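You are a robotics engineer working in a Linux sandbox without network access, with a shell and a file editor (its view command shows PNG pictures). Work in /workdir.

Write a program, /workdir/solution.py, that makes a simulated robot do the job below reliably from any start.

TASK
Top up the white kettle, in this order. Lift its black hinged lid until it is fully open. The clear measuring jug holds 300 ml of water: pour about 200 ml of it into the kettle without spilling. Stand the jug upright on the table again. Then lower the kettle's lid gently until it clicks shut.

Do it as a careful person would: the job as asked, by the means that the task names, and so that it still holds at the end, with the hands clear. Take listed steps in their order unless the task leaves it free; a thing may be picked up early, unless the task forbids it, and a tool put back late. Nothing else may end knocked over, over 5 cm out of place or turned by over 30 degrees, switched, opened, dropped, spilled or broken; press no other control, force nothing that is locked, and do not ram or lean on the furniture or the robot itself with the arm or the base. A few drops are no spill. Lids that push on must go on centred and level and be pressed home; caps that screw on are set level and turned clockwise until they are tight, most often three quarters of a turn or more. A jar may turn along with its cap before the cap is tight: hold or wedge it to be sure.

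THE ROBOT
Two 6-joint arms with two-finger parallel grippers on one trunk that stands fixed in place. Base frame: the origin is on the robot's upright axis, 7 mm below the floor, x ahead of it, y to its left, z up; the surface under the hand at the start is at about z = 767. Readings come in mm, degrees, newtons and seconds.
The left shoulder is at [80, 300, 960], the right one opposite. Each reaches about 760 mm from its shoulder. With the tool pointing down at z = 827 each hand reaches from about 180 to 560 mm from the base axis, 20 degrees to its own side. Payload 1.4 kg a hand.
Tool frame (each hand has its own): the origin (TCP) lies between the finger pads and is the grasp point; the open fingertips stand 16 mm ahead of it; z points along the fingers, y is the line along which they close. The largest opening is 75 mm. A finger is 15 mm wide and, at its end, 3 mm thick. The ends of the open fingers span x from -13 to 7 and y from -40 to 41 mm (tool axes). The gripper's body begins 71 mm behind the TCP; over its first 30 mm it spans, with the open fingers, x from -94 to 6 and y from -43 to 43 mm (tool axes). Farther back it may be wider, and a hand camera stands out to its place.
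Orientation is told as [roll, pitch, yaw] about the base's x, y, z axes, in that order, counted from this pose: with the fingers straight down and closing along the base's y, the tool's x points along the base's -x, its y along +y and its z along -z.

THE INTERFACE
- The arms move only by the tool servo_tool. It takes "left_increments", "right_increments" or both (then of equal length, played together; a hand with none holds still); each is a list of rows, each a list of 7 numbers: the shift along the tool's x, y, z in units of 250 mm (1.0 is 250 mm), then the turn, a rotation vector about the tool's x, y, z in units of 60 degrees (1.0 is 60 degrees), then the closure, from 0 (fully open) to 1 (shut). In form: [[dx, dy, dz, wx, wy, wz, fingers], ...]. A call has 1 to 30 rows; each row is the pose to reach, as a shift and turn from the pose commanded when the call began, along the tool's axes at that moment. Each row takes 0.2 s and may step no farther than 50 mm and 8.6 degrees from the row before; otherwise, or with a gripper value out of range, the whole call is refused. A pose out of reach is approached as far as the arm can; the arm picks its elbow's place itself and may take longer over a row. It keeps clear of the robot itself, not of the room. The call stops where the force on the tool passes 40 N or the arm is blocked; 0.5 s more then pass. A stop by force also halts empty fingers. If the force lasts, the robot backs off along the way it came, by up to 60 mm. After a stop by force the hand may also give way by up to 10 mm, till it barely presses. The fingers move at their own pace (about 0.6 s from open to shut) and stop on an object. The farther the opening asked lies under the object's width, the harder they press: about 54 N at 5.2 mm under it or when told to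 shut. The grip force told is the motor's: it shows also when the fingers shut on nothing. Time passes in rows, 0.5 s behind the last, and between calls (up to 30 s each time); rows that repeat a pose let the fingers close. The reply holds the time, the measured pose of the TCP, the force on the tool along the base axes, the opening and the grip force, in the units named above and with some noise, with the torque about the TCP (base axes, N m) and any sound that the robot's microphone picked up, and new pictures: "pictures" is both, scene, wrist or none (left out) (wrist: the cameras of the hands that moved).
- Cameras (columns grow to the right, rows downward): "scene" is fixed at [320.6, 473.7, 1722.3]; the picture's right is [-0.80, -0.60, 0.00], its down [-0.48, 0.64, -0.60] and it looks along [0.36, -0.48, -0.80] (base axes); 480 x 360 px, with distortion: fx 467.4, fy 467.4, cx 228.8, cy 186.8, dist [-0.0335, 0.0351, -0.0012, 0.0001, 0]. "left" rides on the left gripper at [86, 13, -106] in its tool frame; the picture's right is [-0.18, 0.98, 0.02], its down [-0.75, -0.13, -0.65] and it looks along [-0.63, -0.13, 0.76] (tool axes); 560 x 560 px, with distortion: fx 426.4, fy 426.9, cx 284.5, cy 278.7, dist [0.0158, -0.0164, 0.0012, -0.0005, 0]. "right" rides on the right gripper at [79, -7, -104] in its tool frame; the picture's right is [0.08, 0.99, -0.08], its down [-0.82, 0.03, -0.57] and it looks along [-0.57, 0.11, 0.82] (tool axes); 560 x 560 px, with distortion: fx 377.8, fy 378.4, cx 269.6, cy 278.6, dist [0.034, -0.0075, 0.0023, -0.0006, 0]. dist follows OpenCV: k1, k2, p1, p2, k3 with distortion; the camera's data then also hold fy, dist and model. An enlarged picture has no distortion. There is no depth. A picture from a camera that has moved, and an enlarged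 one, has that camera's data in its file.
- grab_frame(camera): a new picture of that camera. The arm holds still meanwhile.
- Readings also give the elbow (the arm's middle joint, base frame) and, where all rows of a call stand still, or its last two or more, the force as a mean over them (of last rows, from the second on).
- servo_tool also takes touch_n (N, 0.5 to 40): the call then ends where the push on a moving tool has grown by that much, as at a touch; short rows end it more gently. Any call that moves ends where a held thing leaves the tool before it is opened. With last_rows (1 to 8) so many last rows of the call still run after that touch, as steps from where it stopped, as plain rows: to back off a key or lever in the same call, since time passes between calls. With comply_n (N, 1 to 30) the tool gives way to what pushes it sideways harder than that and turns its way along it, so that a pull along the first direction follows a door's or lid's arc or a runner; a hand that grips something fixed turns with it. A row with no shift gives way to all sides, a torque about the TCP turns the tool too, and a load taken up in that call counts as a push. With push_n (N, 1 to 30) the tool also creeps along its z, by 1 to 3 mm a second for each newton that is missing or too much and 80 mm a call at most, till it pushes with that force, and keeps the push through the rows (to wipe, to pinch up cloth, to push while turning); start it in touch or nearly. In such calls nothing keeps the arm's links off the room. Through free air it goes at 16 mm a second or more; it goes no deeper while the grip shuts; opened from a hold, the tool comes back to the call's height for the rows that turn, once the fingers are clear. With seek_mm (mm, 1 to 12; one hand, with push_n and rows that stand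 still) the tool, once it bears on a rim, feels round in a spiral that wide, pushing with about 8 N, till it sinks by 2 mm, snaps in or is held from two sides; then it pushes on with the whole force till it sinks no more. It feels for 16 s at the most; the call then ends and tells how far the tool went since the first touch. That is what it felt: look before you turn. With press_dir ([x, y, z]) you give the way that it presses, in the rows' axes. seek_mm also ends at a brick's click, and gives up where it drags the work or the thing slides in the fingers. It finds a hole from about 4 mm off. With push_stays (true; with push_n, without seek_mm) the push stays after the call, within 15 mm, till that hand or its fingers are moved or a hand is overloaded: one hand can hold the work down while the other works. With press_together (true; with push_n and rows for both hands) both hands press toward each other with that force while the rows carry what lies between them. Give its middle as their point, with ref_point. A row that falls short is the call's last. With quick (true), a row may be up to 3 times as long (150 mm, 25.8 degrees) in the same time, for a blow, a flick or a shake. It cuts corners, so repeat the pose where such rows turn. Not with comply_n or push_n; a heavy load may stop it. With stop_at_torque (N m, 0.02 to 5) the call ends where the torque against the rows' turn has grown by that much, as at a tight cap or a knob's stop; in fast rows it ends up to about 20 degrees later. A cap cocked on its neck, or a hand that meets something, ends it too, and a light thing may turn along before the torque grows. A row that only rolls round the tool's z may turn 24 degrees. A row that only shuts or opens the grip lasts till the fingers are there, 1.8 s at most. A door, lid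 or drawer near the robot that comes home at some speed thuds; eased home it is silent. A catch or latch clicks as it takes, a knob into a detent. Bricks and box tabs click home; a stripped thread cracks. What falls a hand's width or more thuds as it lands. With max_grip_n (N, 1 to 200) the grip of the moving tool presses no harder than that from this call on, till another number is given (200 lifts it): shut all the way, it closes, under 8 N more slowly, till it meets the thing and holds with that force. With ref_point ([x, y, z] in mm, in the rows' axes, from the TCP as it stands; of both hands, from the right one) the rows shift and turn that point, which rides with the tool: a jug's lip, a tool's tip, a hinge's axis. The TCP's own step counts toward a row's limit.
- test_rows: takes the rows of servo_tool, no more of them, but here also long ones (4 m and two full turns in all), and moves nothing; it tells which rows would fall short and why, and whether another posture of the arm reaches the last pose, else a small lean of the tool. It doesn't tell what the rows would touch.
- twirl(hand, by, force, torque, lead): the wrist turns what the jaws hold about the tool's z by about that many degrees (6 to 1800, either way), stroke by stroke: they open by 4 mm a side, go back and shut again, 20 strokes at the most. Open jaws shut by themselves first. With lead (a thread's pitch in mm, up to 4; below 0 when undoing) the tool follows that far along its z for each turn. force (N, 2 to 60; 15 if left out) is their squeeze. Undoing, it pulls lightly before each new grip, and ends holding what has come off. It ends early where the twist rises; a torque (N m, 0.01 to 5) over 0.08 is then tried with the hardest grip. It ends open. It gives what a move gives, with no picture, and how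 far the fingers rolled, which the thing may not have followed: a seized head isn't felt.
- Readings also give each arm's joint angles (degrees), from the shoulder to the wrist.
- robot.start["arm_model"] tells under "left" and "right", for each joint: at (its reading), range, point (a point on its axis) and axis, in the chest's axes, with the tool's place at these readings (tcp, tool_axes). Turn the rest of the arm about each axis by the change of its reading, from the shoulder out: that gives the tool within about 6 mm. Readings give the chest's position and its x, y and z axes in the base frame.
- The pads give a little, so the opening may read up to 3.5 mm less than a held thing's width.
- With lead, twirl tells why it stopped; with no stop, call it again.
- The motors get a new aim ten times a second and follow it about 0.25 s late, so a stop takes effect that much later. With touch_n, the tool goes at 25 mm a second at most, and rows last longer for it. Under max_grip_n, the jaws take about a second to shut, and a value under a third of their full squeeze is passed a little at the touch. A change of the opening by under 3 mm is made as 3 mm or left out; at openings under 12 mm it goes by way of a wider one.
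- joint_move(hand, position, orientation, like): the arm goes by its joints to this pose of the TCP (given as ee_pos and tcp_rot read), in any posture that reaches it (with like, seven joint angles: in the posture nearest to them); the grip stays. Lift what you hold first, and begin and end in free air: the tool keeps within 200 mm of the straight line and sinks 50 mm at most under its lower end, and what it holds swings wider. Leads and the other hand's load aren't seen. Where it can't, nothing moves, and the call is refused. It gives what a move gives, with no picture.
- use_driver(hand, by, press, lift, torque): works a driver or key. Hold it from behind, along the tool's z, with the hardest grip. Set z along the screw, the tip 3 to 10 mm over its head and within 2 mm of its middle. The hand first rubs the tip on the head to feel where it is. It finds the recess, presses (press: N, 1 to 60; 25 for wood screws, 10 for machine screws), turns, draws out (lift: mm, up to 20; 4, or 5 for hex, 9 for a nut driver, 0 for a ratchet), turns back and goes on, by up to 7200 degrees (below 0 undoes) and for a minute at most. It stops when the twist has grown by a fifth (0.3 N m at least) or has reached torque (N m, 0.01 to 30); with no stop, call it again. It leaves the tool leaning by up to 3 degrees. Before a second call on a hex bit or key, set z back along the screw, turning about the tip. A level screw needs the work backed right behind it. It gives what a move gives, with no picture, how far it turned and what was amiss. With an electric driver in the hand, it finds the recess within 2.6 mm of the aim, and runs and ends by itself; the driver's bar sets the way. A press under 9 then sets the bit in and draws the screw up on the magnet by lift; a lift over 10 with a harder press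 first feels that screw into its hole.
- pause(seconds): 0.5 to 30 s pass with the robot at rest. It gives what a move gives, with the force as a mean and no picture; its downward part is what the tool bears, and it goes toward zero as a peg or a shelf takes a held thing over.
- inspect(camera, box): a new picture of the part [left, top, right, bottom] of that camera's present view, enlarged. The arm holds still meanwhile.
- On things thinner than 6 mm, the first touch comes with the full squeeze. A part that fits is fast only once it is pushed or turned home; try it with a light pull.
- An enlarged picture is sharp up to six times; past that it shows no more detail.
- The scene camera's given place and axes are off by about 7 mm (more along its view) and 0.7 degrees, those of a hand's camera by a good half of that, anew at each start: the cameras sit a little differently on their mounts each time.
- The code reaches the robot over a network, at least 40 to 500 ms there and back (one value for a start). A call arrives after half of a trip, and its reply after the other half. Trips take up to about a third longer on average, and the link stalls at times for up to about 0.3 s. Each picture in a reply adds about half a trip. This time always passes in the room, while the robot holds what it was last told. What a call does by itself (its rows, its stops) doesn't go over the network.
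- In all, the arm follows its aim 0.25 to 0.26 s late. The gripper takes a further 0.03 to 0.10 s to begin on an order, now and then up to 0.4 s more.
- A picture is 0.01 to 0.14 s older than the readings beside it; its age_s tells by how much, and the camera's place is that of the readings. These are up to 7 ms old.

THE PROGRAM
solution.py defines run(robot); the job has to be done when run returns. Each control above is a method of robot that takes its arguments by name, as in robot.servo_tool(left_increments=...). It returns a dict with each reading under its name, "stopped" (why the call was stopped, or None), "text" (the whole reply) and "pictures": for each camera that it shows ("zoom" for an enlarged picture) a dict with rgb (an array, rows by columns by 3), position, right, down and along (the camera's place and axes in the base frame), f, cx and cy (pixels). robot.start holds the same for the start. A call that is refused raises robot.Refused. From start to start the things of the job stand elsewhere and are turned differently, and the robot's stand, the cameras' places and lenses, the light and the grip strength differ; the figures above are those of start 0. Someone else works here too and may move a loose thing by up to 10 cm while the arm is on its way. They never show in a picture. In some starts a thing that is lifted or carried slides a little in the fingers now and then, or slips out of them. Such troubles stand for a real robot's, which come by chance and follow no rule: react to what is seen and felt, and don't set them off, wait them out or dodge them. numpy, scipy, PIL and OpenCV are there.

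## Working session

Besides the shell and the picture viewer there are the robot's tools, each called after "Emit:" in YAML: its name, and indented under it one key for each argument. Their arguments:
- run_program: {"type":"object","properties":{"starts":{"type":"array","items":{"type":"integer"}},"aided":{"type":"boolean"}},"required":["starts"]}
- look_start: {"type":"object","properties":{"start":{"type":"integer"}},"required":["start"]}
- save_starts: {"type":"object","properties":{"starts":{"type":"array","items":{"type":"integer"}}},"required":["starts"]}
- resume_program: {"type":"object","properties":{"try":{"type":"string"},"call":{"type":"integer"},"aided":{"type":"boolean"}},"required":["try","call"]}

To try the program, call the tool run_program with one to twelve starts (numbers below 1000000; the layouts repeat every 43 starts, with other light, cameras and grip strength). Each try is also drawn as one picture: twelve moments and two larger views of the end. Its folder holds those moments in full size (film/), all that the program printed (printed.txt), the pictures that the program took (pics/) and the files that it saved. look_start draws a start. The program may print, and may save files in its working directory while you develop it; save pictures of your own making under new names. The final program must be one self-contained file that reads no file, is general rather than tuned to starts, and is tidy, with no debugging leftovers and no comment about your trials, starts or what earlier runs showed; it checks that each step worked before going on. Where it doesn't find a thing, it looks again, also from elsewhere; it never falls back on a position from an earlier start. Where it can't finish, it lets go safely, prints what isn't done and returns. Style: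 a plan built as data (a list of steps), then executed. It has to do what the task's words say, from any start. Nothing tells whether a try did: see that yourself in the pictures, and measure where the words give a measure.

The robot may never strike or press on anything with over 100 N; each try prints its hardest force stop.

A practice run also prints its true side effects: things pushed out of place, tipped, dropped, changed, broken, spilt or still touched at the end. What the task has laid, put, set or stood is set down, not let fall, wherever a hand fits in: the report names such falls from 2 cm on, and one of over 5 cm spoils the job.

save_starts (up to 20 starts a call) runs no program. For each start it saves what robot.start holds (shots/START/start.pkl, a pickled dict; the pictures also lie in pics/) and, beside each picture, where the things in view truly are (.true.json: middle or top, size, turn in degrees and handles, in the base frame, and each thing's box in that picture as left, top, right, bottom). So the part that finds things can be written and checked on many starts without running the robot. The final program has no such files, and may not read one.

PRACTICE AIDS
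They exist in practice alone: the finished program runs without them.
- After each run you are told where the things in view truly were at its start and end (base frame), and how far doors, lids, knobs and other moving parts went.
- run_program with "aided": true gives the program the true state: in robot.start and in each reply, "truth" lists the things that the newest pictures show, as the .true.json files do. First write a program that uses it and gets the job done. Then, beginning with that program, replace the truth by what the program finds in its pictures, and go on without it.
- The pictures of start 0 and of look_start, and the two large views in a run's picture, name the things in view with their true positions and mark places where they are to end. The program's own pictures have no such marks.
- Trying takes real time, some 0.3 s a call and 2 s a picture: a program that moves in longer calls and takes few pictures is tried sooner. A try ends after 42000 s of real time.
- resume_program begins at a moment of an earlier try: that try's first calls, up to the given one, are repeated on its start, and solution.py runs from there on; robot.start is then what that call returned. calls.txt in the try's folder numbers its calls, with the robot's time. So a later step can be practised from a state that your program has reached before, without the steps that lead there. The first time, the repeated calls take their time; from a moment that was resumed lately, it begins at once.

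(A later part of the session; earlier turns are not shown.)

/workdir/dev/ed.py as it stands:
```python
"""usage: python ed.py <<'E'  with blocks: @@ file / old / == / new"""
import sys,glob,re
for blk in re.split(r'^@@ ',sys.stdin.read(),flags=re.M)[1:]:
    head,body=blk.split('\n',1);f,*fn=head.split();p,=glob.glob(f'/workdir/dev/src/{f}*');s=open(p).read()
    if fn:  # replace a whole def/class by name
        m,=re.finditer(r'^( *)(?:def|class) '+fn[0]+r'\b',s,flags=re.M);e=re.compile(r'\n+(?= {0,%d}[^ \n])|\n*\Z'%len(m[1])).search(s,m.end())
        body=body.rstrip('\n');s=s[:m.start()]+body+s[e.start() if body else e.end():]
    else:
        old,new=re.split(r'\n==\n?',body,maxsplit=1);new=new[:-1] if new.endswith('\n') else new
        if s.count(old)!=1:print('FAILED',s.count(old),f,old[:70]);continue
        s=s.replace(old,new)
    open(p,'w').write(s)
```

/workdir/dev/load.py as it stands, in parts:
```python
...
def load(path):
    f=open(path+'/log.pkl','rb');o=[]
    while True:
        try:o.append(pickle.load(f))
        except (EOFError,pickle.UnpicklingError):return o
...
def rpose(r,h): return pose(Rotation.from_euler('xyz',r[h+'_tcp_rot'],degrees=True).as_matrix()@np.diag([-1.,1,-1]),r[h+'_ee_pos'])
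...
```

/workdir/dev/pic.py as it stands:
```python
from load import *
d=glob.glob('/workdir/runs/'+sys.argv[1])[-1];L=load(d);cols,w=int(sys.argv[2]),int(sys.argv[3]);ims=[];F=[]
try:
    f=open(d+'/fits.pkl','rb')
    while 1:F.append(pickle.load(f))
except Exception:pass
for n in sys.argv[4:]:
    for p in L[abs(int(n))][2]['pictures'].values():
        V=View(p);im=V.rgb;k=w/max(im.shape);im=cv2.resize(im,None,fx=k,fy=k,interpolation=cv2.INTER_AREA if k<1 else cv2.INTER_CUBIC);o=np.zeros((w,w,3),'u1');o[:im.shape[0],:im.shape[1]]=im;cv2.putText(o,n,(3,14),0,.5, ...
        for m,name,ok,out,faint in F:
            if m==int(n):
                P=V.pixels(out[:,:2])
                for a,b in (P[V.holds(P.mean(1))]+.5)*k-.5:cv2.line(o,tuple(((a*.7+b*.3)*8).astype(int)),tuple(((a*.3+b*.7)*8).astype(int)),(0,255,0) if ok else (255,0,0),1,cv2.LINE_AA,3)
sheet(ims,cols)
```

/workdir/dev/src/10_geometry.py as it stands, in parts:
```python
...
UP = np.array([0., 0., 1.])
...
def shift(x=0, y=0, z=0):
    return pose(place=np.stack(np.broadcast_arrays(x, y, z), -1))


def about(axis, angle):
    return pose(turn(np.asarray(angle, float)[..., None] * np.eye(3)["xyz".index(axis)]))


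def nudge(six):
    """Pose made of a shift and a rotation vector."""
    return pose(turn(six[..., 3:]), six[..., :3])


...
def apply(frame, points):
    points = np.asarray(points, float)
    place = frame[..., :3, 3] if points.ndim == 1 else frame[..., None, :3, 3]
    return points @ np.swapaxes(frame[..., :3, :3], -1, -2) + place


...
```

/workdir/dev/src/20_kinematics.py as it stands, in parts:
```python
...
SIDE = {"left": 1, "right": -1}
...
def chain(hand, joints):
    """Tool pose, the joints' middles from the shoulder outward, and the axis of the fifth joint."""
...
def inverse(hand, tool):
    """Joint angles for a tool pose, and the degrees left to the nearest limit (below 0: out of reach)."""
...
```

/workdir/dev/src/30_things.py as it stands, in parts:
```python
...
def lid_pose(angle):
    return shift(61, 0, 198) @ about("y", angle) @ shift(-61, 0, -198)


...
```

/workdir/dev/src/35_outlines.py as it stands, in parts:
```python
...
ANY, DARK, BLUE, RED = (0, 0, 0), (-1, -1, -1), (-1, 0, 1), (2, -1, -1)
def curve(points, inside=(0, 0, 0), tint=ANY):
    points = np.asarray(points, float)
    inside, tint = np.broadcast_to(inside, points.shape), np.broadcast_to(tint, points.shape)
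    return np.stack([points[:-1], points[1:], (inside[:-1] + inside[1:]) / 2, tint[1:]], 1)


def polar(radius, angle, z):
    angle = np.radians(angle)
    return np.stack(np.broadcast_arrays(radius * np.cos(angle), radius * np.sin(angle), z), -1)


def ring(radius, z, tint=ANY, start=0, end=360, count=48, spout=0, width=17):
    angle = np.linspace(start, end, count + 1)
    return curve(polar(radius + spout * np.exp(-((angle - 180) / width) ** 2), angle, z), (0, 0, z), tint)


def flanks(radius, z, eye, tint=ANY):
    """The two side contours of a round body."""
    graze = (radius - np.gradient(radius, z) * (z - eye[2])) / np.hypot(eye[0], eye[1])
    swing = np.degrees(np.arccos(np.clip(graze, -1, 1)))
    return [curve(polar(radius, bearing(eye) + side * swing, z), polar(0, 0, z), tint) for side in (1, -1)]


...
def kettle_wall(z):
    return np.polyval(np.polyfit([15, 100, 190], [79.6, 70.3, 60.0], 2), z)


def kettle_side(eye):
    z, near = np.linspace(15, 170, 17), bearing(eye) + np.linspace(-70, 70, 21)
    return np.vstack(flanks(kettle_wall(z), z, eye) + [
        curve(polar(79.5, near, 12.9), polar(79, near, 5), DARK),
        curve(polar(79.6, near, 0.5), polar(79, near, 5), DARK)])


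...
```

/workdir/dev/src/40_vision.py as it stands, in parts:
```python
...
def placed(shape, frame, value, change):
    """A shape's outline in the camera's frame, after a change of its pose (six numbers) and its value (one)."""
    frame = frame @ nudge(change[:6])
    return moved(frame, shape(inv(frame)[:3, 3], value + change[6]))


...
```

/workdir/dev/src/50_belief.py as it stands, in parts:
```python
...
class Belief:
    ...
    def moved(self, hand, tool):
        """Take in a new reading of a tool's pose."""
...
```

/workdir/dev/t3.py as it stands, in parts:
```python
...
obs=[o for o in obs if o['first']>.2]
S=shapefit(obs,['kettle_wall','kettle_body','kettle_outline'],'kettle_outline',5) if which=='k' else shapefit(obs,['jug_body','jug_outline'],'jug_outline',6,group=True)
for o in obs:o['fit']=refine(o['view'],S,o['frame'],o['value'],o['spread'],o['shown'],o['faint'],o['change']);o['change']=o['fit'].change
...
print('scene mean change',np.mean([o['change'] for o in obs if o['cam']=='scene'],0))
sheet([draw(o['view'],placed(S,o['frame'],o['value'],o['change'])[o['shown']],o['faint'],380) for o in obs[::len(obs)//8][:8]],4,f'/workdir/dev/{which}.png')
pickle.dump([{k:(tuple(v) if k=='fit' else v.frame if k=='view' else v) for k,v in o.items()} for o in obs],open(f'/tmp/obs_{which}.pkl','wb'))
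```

```bash
cd /workdir && cut -c1-170 runs/018_start16/log.txt | grep -v "^ "; cat dev/lg.sh
```

```text
[0] >> raise_arms
[1] l t6 [ 255.  308. 1186.] miss [ 0.1 -2.9 -0.3] [ 0.1 -0.1  0.1 -0.  -1.1  0.5] gap 75.0
[2] r t11 [ 255. -308. 1186.] miss [-0.6  3.   0.2] [ 0.7 -0.3  0.2 -0.2  0.3 -0.2] gap 75.0
[2] << raise_arms cpu0 k [581.  99. 762.] 142.0  m [359. -96. 762.] 31.0  lid -0.0 tab 762.0
[2] >> find_things
[4]  see kettle scene ok 0.64/131 0.64/132 [  4.7   5.5 -13.7  -0.    0.1  -2.6  -0.4] -> [591.2 102.8 141.5] -0.4
[6]  see jug scene ok 0.48/101 0.48/101 [ 0.1 -1.  -0.6 -0.  -0.5  0.4  0. ] -> [370.6 -88.4  30.3] 42.7
[6] << find_things cpu4 k [581.  99. 762.] 142.0  m [359. -96. 762.] 31.0  lid -0.0 tab 754.9
[6] >> turn_kettle
[6] WAY the kettle 5.5 left [230, 37, -80]
[7] l t21 [ 388.  103. 1064.] miss [ 1.5 -2.2  2.9] [-0.1  0.4 -1.2  0.3 -0.1  0.1] gap 75.0
[8]  see kettle scene ok 0.65/132 0.65/132 [ 0.1  0.1 -0.6  0.1  0.1 -0.  -0.2] -> [589.5 102.7 141.5] -0.5
[9]  see kettle left ok 0.61/98 0.62/99 [ 22.6 -13.    0.3  -2.1  -3.5  -0.8   0.8] -> [590.3 101.2 141.7] -0.1
[9]  see jug left ok 0.43/11 0.53/16 [-4.1 -2.6  0.2  0.  -0.2 -0.2 -0.2] -> [366.6 -86.2  22.4] 42.7
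[10] l t26 [ 595.   92. 1011.] miss [2.2 0.4 4.2] [ 0.2  0.5 -1.7  1.  -0.2 -0.4] gap 55.0
[11]  see kettle left ok 0.31/17 0.33/19 [-3.5  1.9  2.1 -0.2 -0.6 -0.7  0.6] -> [594.1 100.6 141.8] 0.2
[12] l t28 [ 599.   91. 1012.] miss [-0.3 -2.1  1.9] [-0.1  0.3 -0.9  0.7 -0.2 -0. ] gap 55.0
[13] l t30 [ 599.   91. 1012.] miss [-0.1  3.8 -7.8] [ 0.2 -0.1  1.7 -1.1  0.4  0.2] gap 55.0
[14] l t32 [ 599.   91. 1012.] miss [ 0.1 -3.9  3.6] [-0.2  0.1 -0.8  0.3 -0.5 -0.2] gap 55.0
[15] l t33 [ 599.   91. 1012.] miss [ 0.5  2.9 -2.9] [ 0.2 -0.   0.6 -0.4  0.4  0.2] gap 55.0
[16] l t36 [599.  91. 977.] miss [-0.8 -3.4  1.6] [-0.1  0.1 -0.7  0.7 -0.7 -0.2] gap 55.0
[17] l t38 [599.  91. 977.] miss [1.7 5.4 1.7] [ 0.4 -0.2  0.1 -0.1  0.3  0.3] gap 55.0
[18] l t39 [599.  91. 977.] miss [-2.4 -6.   2.4] [-0.6 -0.1 -0.4  0.4 -0.  -0.4] gap 55.0
[19] l t41 [599.  91. 977.] miss [ 3.   4.8 -0.8] [ 0.5 -0.1  0.5 -0.9  0.1  0.4] gap 55.0
[22] l t51 [588.  90. 978.] miss [-1.8  4.2  2.3] [ 0.2 -0.5 -0.   0.9  1.  -1. ] gap 22.5
[23] l t52 [586.  94. 980.] miss [0.7 1.8 0. ] [ 0.2 -0.   0.1 -0.1  0.  -0.2] gap 22.5
[25] l t56 [ 586.   95. 1021.] miss [0.8 0.7 1.4] [ 0.  -0.  -0.2 -0.1  0.2 -0.3] gap 54.5
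[26]  see kettle left ok 0.32/16 0.32/16 [-9.  10.3  6.8 -0.2  0.4  4.4 -0. ] -> [583.5 101.2  66.2] 0.2
[26]  see jug left NO 0.06/3 -0.00/-1 [ 6.1 -5.4 -1.3  0.  -0.3  0.7 -0. ] -> [371.4 -86.9  22.6] 42.6
[26] << turn_kettle cpu3 k [584. 109. 762.] 65.0  m [359. -96. 762.] 31.0  lid -0.0 tab 759.7
[26] >> lift_lid
[26] WAY the lid 1.2 right [-20, 1, 15]
[27] l t61 [ 255.  308. 1186.] miss [-1.4  0.8  0.5] [ 0.3 -0.4  0.1 -0.  -0.1  0.2] gap 74.5
[28] r t66 [ 412.   56. 1061.] miss [-1.8  2.   2.2] [ 0.3  0.1 -0.6  0.4 -0.1  0.1] gap 75.0
[29]  see kettle scene ok 0.62/116 0.62/121 [15.1 -9.2 -1.   0.1  0.1 -1.3  0.2] -> [594.2 109.   65.2] 0.2
[30]  see kettle right ok 0.53/77 0.53/77 [-6.6  1.2  7.5 -0.1  0.5 -1.2 -0.7] -> [593.6 110.1  65. ] 0.0
[31] r t70 [ 566.   63. 1019.] miss [ 2.  -2.5  3.1] [-0.3 -0.6  0.7 -0.7 -0.2  0.1] gap 75.0
[32]  see kettle right ok 0.46/25 0.46/26 [-1.2 -0.5 -1.5  0.4  0.1 -0.7 -0.2] -> [593.6 110.2  65. ] -0.0
[33] r t73 [ 566.   63. 1019.] miss [ 2.2 -3.3  3.7] [-0.3 -0.4  0.1 -0.1 -0.2  0. ] gap 75.0
[34] r t74 [ 566.   63. 1019.] miss [-4.9  5.4  2.6] [ 0.6 -0.4  0.2 -0.1  0.3  0. ] gap 75.0
[35] r t76 [ 566.   63. 1019.] miss [ 4.3 -3.9 -3.9] [-0.5  1.  -1.3  0.9 -0.1  0. ] gap 75.0
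[36] r t78 [ 566.   63. 1019.] miss [-2.   5.7 -7.6] [ 0.6  0.8  0.  -0.3 -0.3 -0.1] gap 75.0
[37] r t80 [ 573.   76. 1004.] miss [-0.5 -0.9  9.2] [-0.  -1.1  0.5 -0.4 -0.1 -0.1] gap 75.0
[38] r t82 [ 573.   76. 1004.] miss [-2.1  0.1  0.7] [ 0.1 -0.5  0.8 -0.1  0.1  0.5] gap 75.0
[39] r t83 [ 573.   76. 1004.] miss [ 1.2 -2.5 -2.6] [-0.3  0.3 -0.3  0.4  0.1 -0.4] gap 75.0
[40] r t85 [ 573.   76. 1004.] miss [ 1.4  0.9 -3.6] [ 0.   0.2  0.5 -0.9  0.  -0.1] gap 75.0
[41]  see kettle right ok 0.42/20 0.45/22 [ 0.2  3.7  1.2 -0.4 -0.4 -0.2  0.3] -> [592.5 109.2  64.8] 0.0
[42] r t87 [ 573.   79. 1000.] miss [-2.1  0.1 -3. ] [ 0.1  0.1  0.1  0.5 -0.1  0.1] gap 75.0
[43] r t89 [ 573.   79. 1000.] miss [ 4.8 -3.2  5. ] [-0.6 -0.1 -0.2 -0.6  0.4  0.1] gap 75.0
[44] r t91 [ 573.   79. 1000.] miss [-6.3  2.  -6.8] [ 0.5 -0.3  1.2  0.3 -0.3 -0.4] gap 75.0
[45] r t92 [ 573.   79. 1000.] miss [ 6.9 -2.6 10.4] [-0.6  0.3 -1.9  0.   0.4  0.1] gap 75.0
[46] r t98 [572.  76. 986.] miss [-0.3  3.6 13.3] [ 0.3 -0.5 -0.2 -1.5  0.1  0.7] gap 74.8
[47]  see kettle right NO 0.27/13 0.25/12 [-2.9 -7.6  0.9 -0.3 -0.3  0.3  1.9] -> [592.5 109.3  64.8] 6.0
[47] !! lift_lid Setback("the kettle doesn't show where it stood")
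[47] << lift_lid cpu2 k [584. 109. 762.] 65.0  m [359. -96. 762.] 31.0  lid 6.7 tab 759.5
[47] Traceback (most recent call last):
<run_path>.Setback: the kettle doesn't show where it stood

tail -n +${2:-3} /workdir/runs/$1/log.txt | sed -E "s/\.0\b//g; s/  */ /g; s/None \{\}//; s/ t [0-9.]+ at//; s/\[ /[/g; s/kettle lid/L/; s/kettle/K/; s/measuring jug/J/; s/[',()]//g; s/left|right//; s/([0-9]{2,})\.[0-9]?/\1/g" | cut -c1-200
```

```bash
cd /workdir/dev && cat >> load.py <<'E'
def replay(L):
    cmd={h:rpose(L[0][2],h) for h in SIDE}
    for n,(k,a,r) in enumerate(L):
        for h in SIDE:
            if k=='servo_tool' and h+'_increments' in a:
                rows=cmd[h]@nudge(np.array(a[h+'_increments'])[:,:6]*[250,250,250,60,60,60]);cmd[h]=rpose(r,h) if r['stopped'] else rows[-1]
                yield n,h,np.degrees(inverse(h,rows)[0]),np.degrees(inverse(h,rpose(r,h))[0]),r
E
cat > z.py <<'E'
from load import *
np.set_printoptions(precision=2,floatmode='fixed',sign=' ')
for d in('018_start16','018_start33'):
  p=None
  for n,h,c,q,r in replay(load('/workdir/runs/'+d)):
    if p is not None and (30<n<46 or '33' in d and 10<n<20):print(n,'dc',c[-1]-p[0],'dq',q-p[1],'lag',c[-1]-q)
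    p=c[-1],q
E
python z.py; python pic.py 018_start16 4 380 9 11 26 30 32 41 47 29
```

```text
31 dc [-13.47  16.69  -8.60 -20.83  11.73  15.38] dq [-13.23  16.05  -7.32 -21.99  10.88  15.32] lag [-0.15  0.96 -1.09  0.34  0.56  0.34]
33 dc [-0.08  0.17 -0.10  0.94 -1.07  0.41] dq [-0.12  0.29 -0.63  0.75 -0.31  0.37] lag [-0.11  0.84 -0.55  0.54 -0.19  0.39]
34 dc [ 1.15  0.42 -0.13  0.18  1.07 -0.27] dq [ 0.89  0.05  0.09  0.07  0.52 -0.00] lag [ 0.15  1.21 -0.78  0.64  0.36  0.12]
35 dc [-1.42  0.37 -0.22  0.07 -1.13 -0.29] dq [-1.07  1.40 -1.56  1.00 -0.37 -0.04] lag [-0.21  0.17  0.56 -0.29 -0.40 -0.13]
36 dc [ 1.33 -1.87  2.17 -1.78  0.63 -0.08] dq [ 1.10 -0.26  1.36 -1.25 -0.16 -0.06] lag [ 0.02 -1.44  1.37 -0.81  0.39 -0.15]
37 dc [ 0.32  3.94 -4.31 -0.18 -0.97  1.22] dq [ 0.29  2.00 -2.96 -0.58 -0.50  0.54] lag [ 0.04  0.51  0.03 -0.41 -0.08  0.53]
38 dc [ 0.03  1.11 -0.51  1.23  0.52  0.11] dq [ 0.10  0.58  0.25  0.33  0.13  0.65] lag [-0.03  1.03 -0.73  0.50  0.31 -0.01]
39 dc [-0.55  0.52 -0.75  0.07 -0.38 -1.37] dq [-0.36  0.86 -1.06  0.48  0.09 -0.89] lag [-0.22  0.70 -0.42  0.09 -0.16 -0.49]
40 dc [ 0.75 -1.17  1.15 -1.25 -0.26  1.19] dq [ 0.29 -0.09  0.78 -1.29 -0.12  0.23] lag [ 0.24 -0.38 -0.05  0.13 -0.29  0.47]
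42 dc [ 0.52 -0.01 -0.91  0.99 -0.34  0.45] dq [ 0.66  0.04 -0.01  0.68 -0.48  0.55] lag [ 0.10 -0.44 -0.95  0.44 -0.15  0.36]
43 dc [-0.98 -0.05 -0.18 -1.37  0.98 -0.77] dq [-0.70 -0.20 -0.31 -1.13  0.50 -0.05] lag [-0.18 -0.29 -0.81  0.20  0.34 -0.36]
44 dc [ 1.40  0.99  1.03  1.43 -1.19 -0.25] dq [ 1.09 -0.12  1.38  0.87 -0.61 -0.47] lag [ 0.13  0.81 -1.16  0.76 -0.24 -0.13]
45 dc [-1.38  0.27 -2.02 -1.13  1.10  1.24] dq [-1.17  0.60 -3.08 -0.24  0.68  0.52] lag [-0.08  0.48 -0.10 -0.13  0.18  0.59]
12 dc [-1.77 -0.49 -1.14  1.22  1.50 -0.81] dq [-1.39 -0.09 -0.16  0.45  0.64 -0.85] lag [-0.38  0.12 -0.32 -0.15  0.57 -0.41]
13 dc [ 0.33  0.55  0.68 -1.41  0.14  0.24] dq [-0.05  0.23  0.06 -1.21  0.61 -0.19] lag [-0.00  0.44  0.30 -0.36  0.10  0.03]
14 dc [ 0.66 -0.74  0.30  1.47 -1.31  0.87] dq [ 0.25 -0.03  0.24  0.87 -0.65  0.61] lag [ 0.41 -0.27  0.36  0.24 -0.55  0.29]
15 dc [-0.99 -0.28 -1.03 -1.08  1.02 -1.21] dq [-0.34 -0.21 -0.21 -0.58  0.23 -0.81] lag [-0.25 -0.34 -0.46 -0.26  0.24 -0.11]
16 dc [ 2.24  4.52  1.53 -3.89 -1.77  2.12] dq [ 1.93  3.68  0.44 -3.33 -1.45  1.67] lag [ 0.06  0.50  0.63 -0.83 -0.08  0.35]
17 dc [-1.35  0.00  0.26 -0.57  1.35 -1.17] dq [-0.97  0.01  0.49 -0.76  0.88 -0.18] lag [-0.32  0.50  0.39 -0.64  0.39 -0.64]
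18 dc [ 1.29 -0.03 -1.07  1.03 -1.21 -0.16] dq [ 0.65  0.11 -0.07  0.03 -0.23 -0.52] lag [ 0.32  0.35 -0.61  0.36 -0.59 -0.29]
19 dc [-1.04 -0.83 -0.16  0.16 -0.14  1.20] dq [-0.62 -0.06 -0.27  0.26 -0.39  0.69] lag [-0.11 -0.42 -0.49  0.25 -0.34  0.22]
```

View /workdir/dev/a.png

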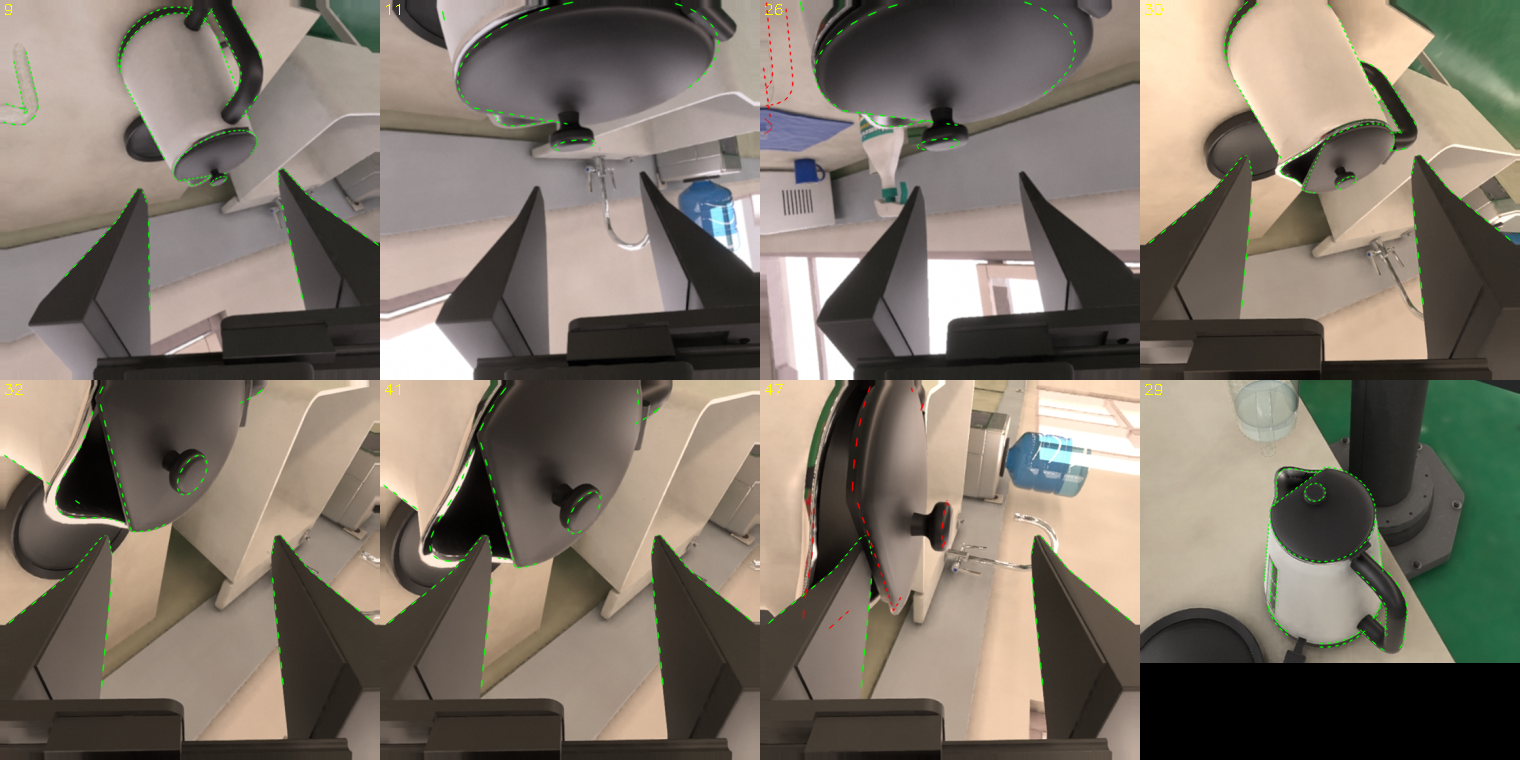

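```bash
cd /workdir/dev && cat > z.py <<'E'
from load import *
np.set_printoptions(precision=2)
D=[[] for _ in range(6)]
for d in sorted(glob.glob('/workdir/runs/00[67]_*')+glob.glob('/workdir/runs/018_*')):
  p={};E=[[] for _ in range(6)]
  for n,h,c,q,r in replay(load(d)):
    if h in p and len(c)>6:
        dq=c[-1]-c[-6];T,(S,El,W,Kn),_=chain(h,np.radians(q));ext=norm((Kn-S)[:2])
        for j in range(6):
            if abs(dq[j])>2.5:D[j].append((ext,(c[-1]-q)[j]*np.sign(dq[j]),np.sign(dq[j]),'018' in d));E[j].append(D[j][-1][1])
    p[h]=q
  print(d[-11:],np.array([np.mean(e) for e in E]))
for j in range(6):
    A=np.array(D[j]);X=np.c_[np.ones(len(A)),A[:,0]/500,A[:,2],A[:,3]];b=np.linalg.lstsq(X,A[:,1])[0];print(j,len(A),b,np.std(A[:,1]-X@b).round(2))
E
python z.py; python pic.py 018_start16 3 500 -11 -47 -41
```

```text
006_start20 [-0.06  0.29  0.31  0.37  0.29  0.31]
006_start24 [0.18 0.31 0.45 0.56 0.38 0.27]
/006_start3 [0.29 0.31 0.57 0.17 0.46 0.23]
006_start40 [0.3  0.21 0.29 0.52 0.42 0.42]
006_start59 [0.5  0.3  0.58 0.47 0.38 0.37]
/006_start8 [0.25 0.34 0.58 0.65 0.49 0.37]
/007_start0 [0.15 0.91 1.53 0.79 0.12 0.63]
/007_start9 [0.03 0.38 0.58 0.52 0.66 0.44]
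018_start16 [0.2  0.41 0.12 0.2  0.68 0.51]
018_start33 [-0.01  0.52  0.53 -0.14  0.27  0.48]
/018_start8 [ 0.42  0.62  0.51 -0.31  0.41  0.28]
0 69 [ 0.22  0.    0.03 -0.  ] 0.39
1 78 [-0.03  1.08 -0.03 -0.22] 0.37
2 76 [ 0.28  0.89 -0.07 -0.61] 0.87
3 64 [ 0.51  0.13  0.09 -0.59] 0.66
4 57 [ 0.28  0.29 -0.02  0.02] 0.34
5 96 [ 0.38 -0.06  0.    0.09] 0.3
```

View /workdir/dev/a.png

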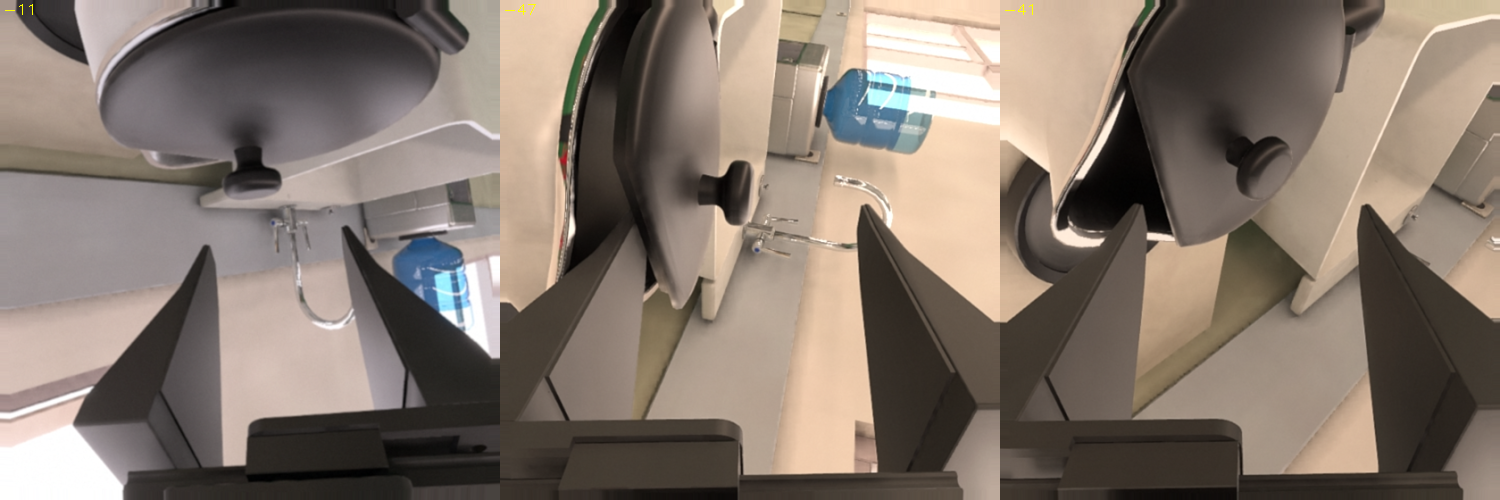

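```bash
cd /workdir/dev && python ed.py <<'E'
@@ 35
def handle(
==
def contour(profile, eye, start, end, count):
    """The contour of a dark, round and flattish body, whose profile (radius, z) is given by four Bezier points."""
    part = np.linspace(0, 1, 60)[:, None]
    radius, z = sum(k * part ** i * (1 - part) ** (3 - i) * profile[i] for i, k in enumerate((1, 3, 3, 1))).T
    angle = np.linspace(start, end, count + 1)
    out, up = polar(1, angle, 0) @ eye - radius.max(), eye[2] - z[radius.argmax()]
    bulge = np.sign(up) * (radius * up - z * out[:, None]) / np.hypot(out, up)[:, None]
    weight = np.exp((bulge - bulge.max(1, keepdims=True)) / 0.05)
    weight /= weight.sum(1, keepdims=True)
    return curve(polar(weight @ radius, angle, weight @ z), (0, 0, z.mean()), DARK)


def handle(
@@ 35 kettle_outline
def lid_outline(eye):
    corner = np.degrees(np.arccos(-42.2 / 59))
    dome = contour([(57.5, 195.0), (65.0, 197.5), (50.0, 207.0), (0, 209.0)], eye, -corner, corner, 64)
    across = np.linspace(-1, 1, 19)
    low = polar(0, 0, 195.5) + np.outer(across, (0, 40, 0)) - (42.2, 0, 0)
    high = low + np.outer(2.0 + 5.0 * (1 - across ** 2), UP)
    front = [curve(high, (0, 0, 190))] + [curve(low, (0, 0, 205)) if eye[0] < -42 else curve(high, (0, 0, 190))]
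    stem = shift(-12.7)
    eye = apply(inv(stem), eye)
    knob = [contour([(6.0, 216.0), (15.0, 216.5), (15.0, 225.0), (3.0, 225.5)], eye, 0, 360, 24),
            *flanks(np.full(4, 5.5), np.linspace(210, 215, 4), eye, DARK)]
    return np.vstack([dome, *front, moved(stem, np.vstack(knob))])


def kettle_outline(eye, lid):
    slant = lid_pose(lid)
    z = np.linspace(40.1, 143.3, 11)
    window = [curve(polar(kettle_wall(z) + 0.7, angle, z), polar(kettle_wall(z), -95, z), DARK)
              for angle in (-101.8, -92.2)]
    across = np.linspace(-13.7, 13.2, 4)
    paddle = np.vstack([np.linspace((102, across[0]), (125.9, across[0]), 4), np.c_[[125.9] * 2, across[1:3]],
                        np.linspace((126.7, across[3]), (102, across[3]), 4)])
    switch = moved(about("z", -60.2) @ shift(z=17.8), curve(np.c_[paddle, [0] * 10], (112, 0, 0), DARK))
    grip = handle([(68, 176.9), (120.5, 180.5), (128.6, 43.9), (80, 33.5)], 31.0, 10.9, 11.3, eye, DARK)
    mouth = ring(56.3, 193.0, DARK, count=90, spout=20.0, width=16.5)
    top = moved(slant, lid_outline(apply(inv(slant), eye)))
    return np.vstack([top, mouth, kettle_side(eye), switch, *window, *grip])
@@ 35
    front = [curve(high, (0, 0, 190))] + [curve(low, (0, 0, 205)) if eye[0] < -42 else curve(high, (0, 0, 190))]
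==
    front = [curve(high, (0, 0, 190)), curve(low if eye[0] < -42 else high, (0, 0, 205))]
@@ 40
        varied = placed(shape, frame, value + 0.01, change)[shown][None, :, :2].mean(2)
==
        varied = points + (placed(shape, frame, value + 0.5, change)[shown][None, :, :2].mean(2) - points) / 50
E
sed -i "s#^obs=\[\]#runs+=sorted(glob.glob('/workdir/runs/018_*'))+sorted(glob.glob('/workdir/runs/009_*'))\nobs=[]#; s/'kettle_wall','kettle_body','kettle_outline'/'lid_outline','kettle_outline'/; s/<70 or/<50 or/; s/obs\[::len(obs)\/\/8\]\[:8\]/sorted(obs,key=lambda o:norm(apply(o['frame'],[0,0,200])))[2::9][:8]/; s/^print(len(obs),.*/print(len(obs))/; s/^print(np.sort.*/print(np.percentile([o['fit'].match*100 for o in obs],[0,10,50,90]))/" t3.py; time python t3.py k
```

```text
146
0 match 0.491
1 match 0.497
2 match 0.506
3 match 0.514
4 match 0.522
42.2>42.6 57.5>58.7 195.0>195.1 65.0>61.8 197.5>200.6 50.0>50.9 207.0>203.0 209.0>207.7 195.5>195.7 42.2>42.3 2.0>2.3 5.0>2.1 12.7>12.5 6.0>4.2 216.0>212.6 15.0>16.4 216.5>215.1 15.0>11.4 225.0>224.4 3.0>8.4 225.5>224.0 5.5>5.1 40.1>40.1 143.3>143.3 0.7>0.7 101.8>101.8 92.2>92.4 13.7>13.6 13.2>13.2 125.9>125.9 125.9>125.9 126.7>126.7 60.2>60.0 17.8>17.9 176.9>176.3 120.5>120.6 180.5>180.8 128.6>128.6 43.9>44.0 33.5>33.7 31.0>31.4 10.9>10.8 11.3>11.3 56.3>56.4 193.0>192.4 20.0>19.9 16.5>17.1
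[24.  37.8 53.4 64.6]
scene mean change [-1.8 -3.   1.7 -0.2  0.2 -0.1  0. ]
real	2m9.843s
user	3m3.092s
sys	0m2.469s
```

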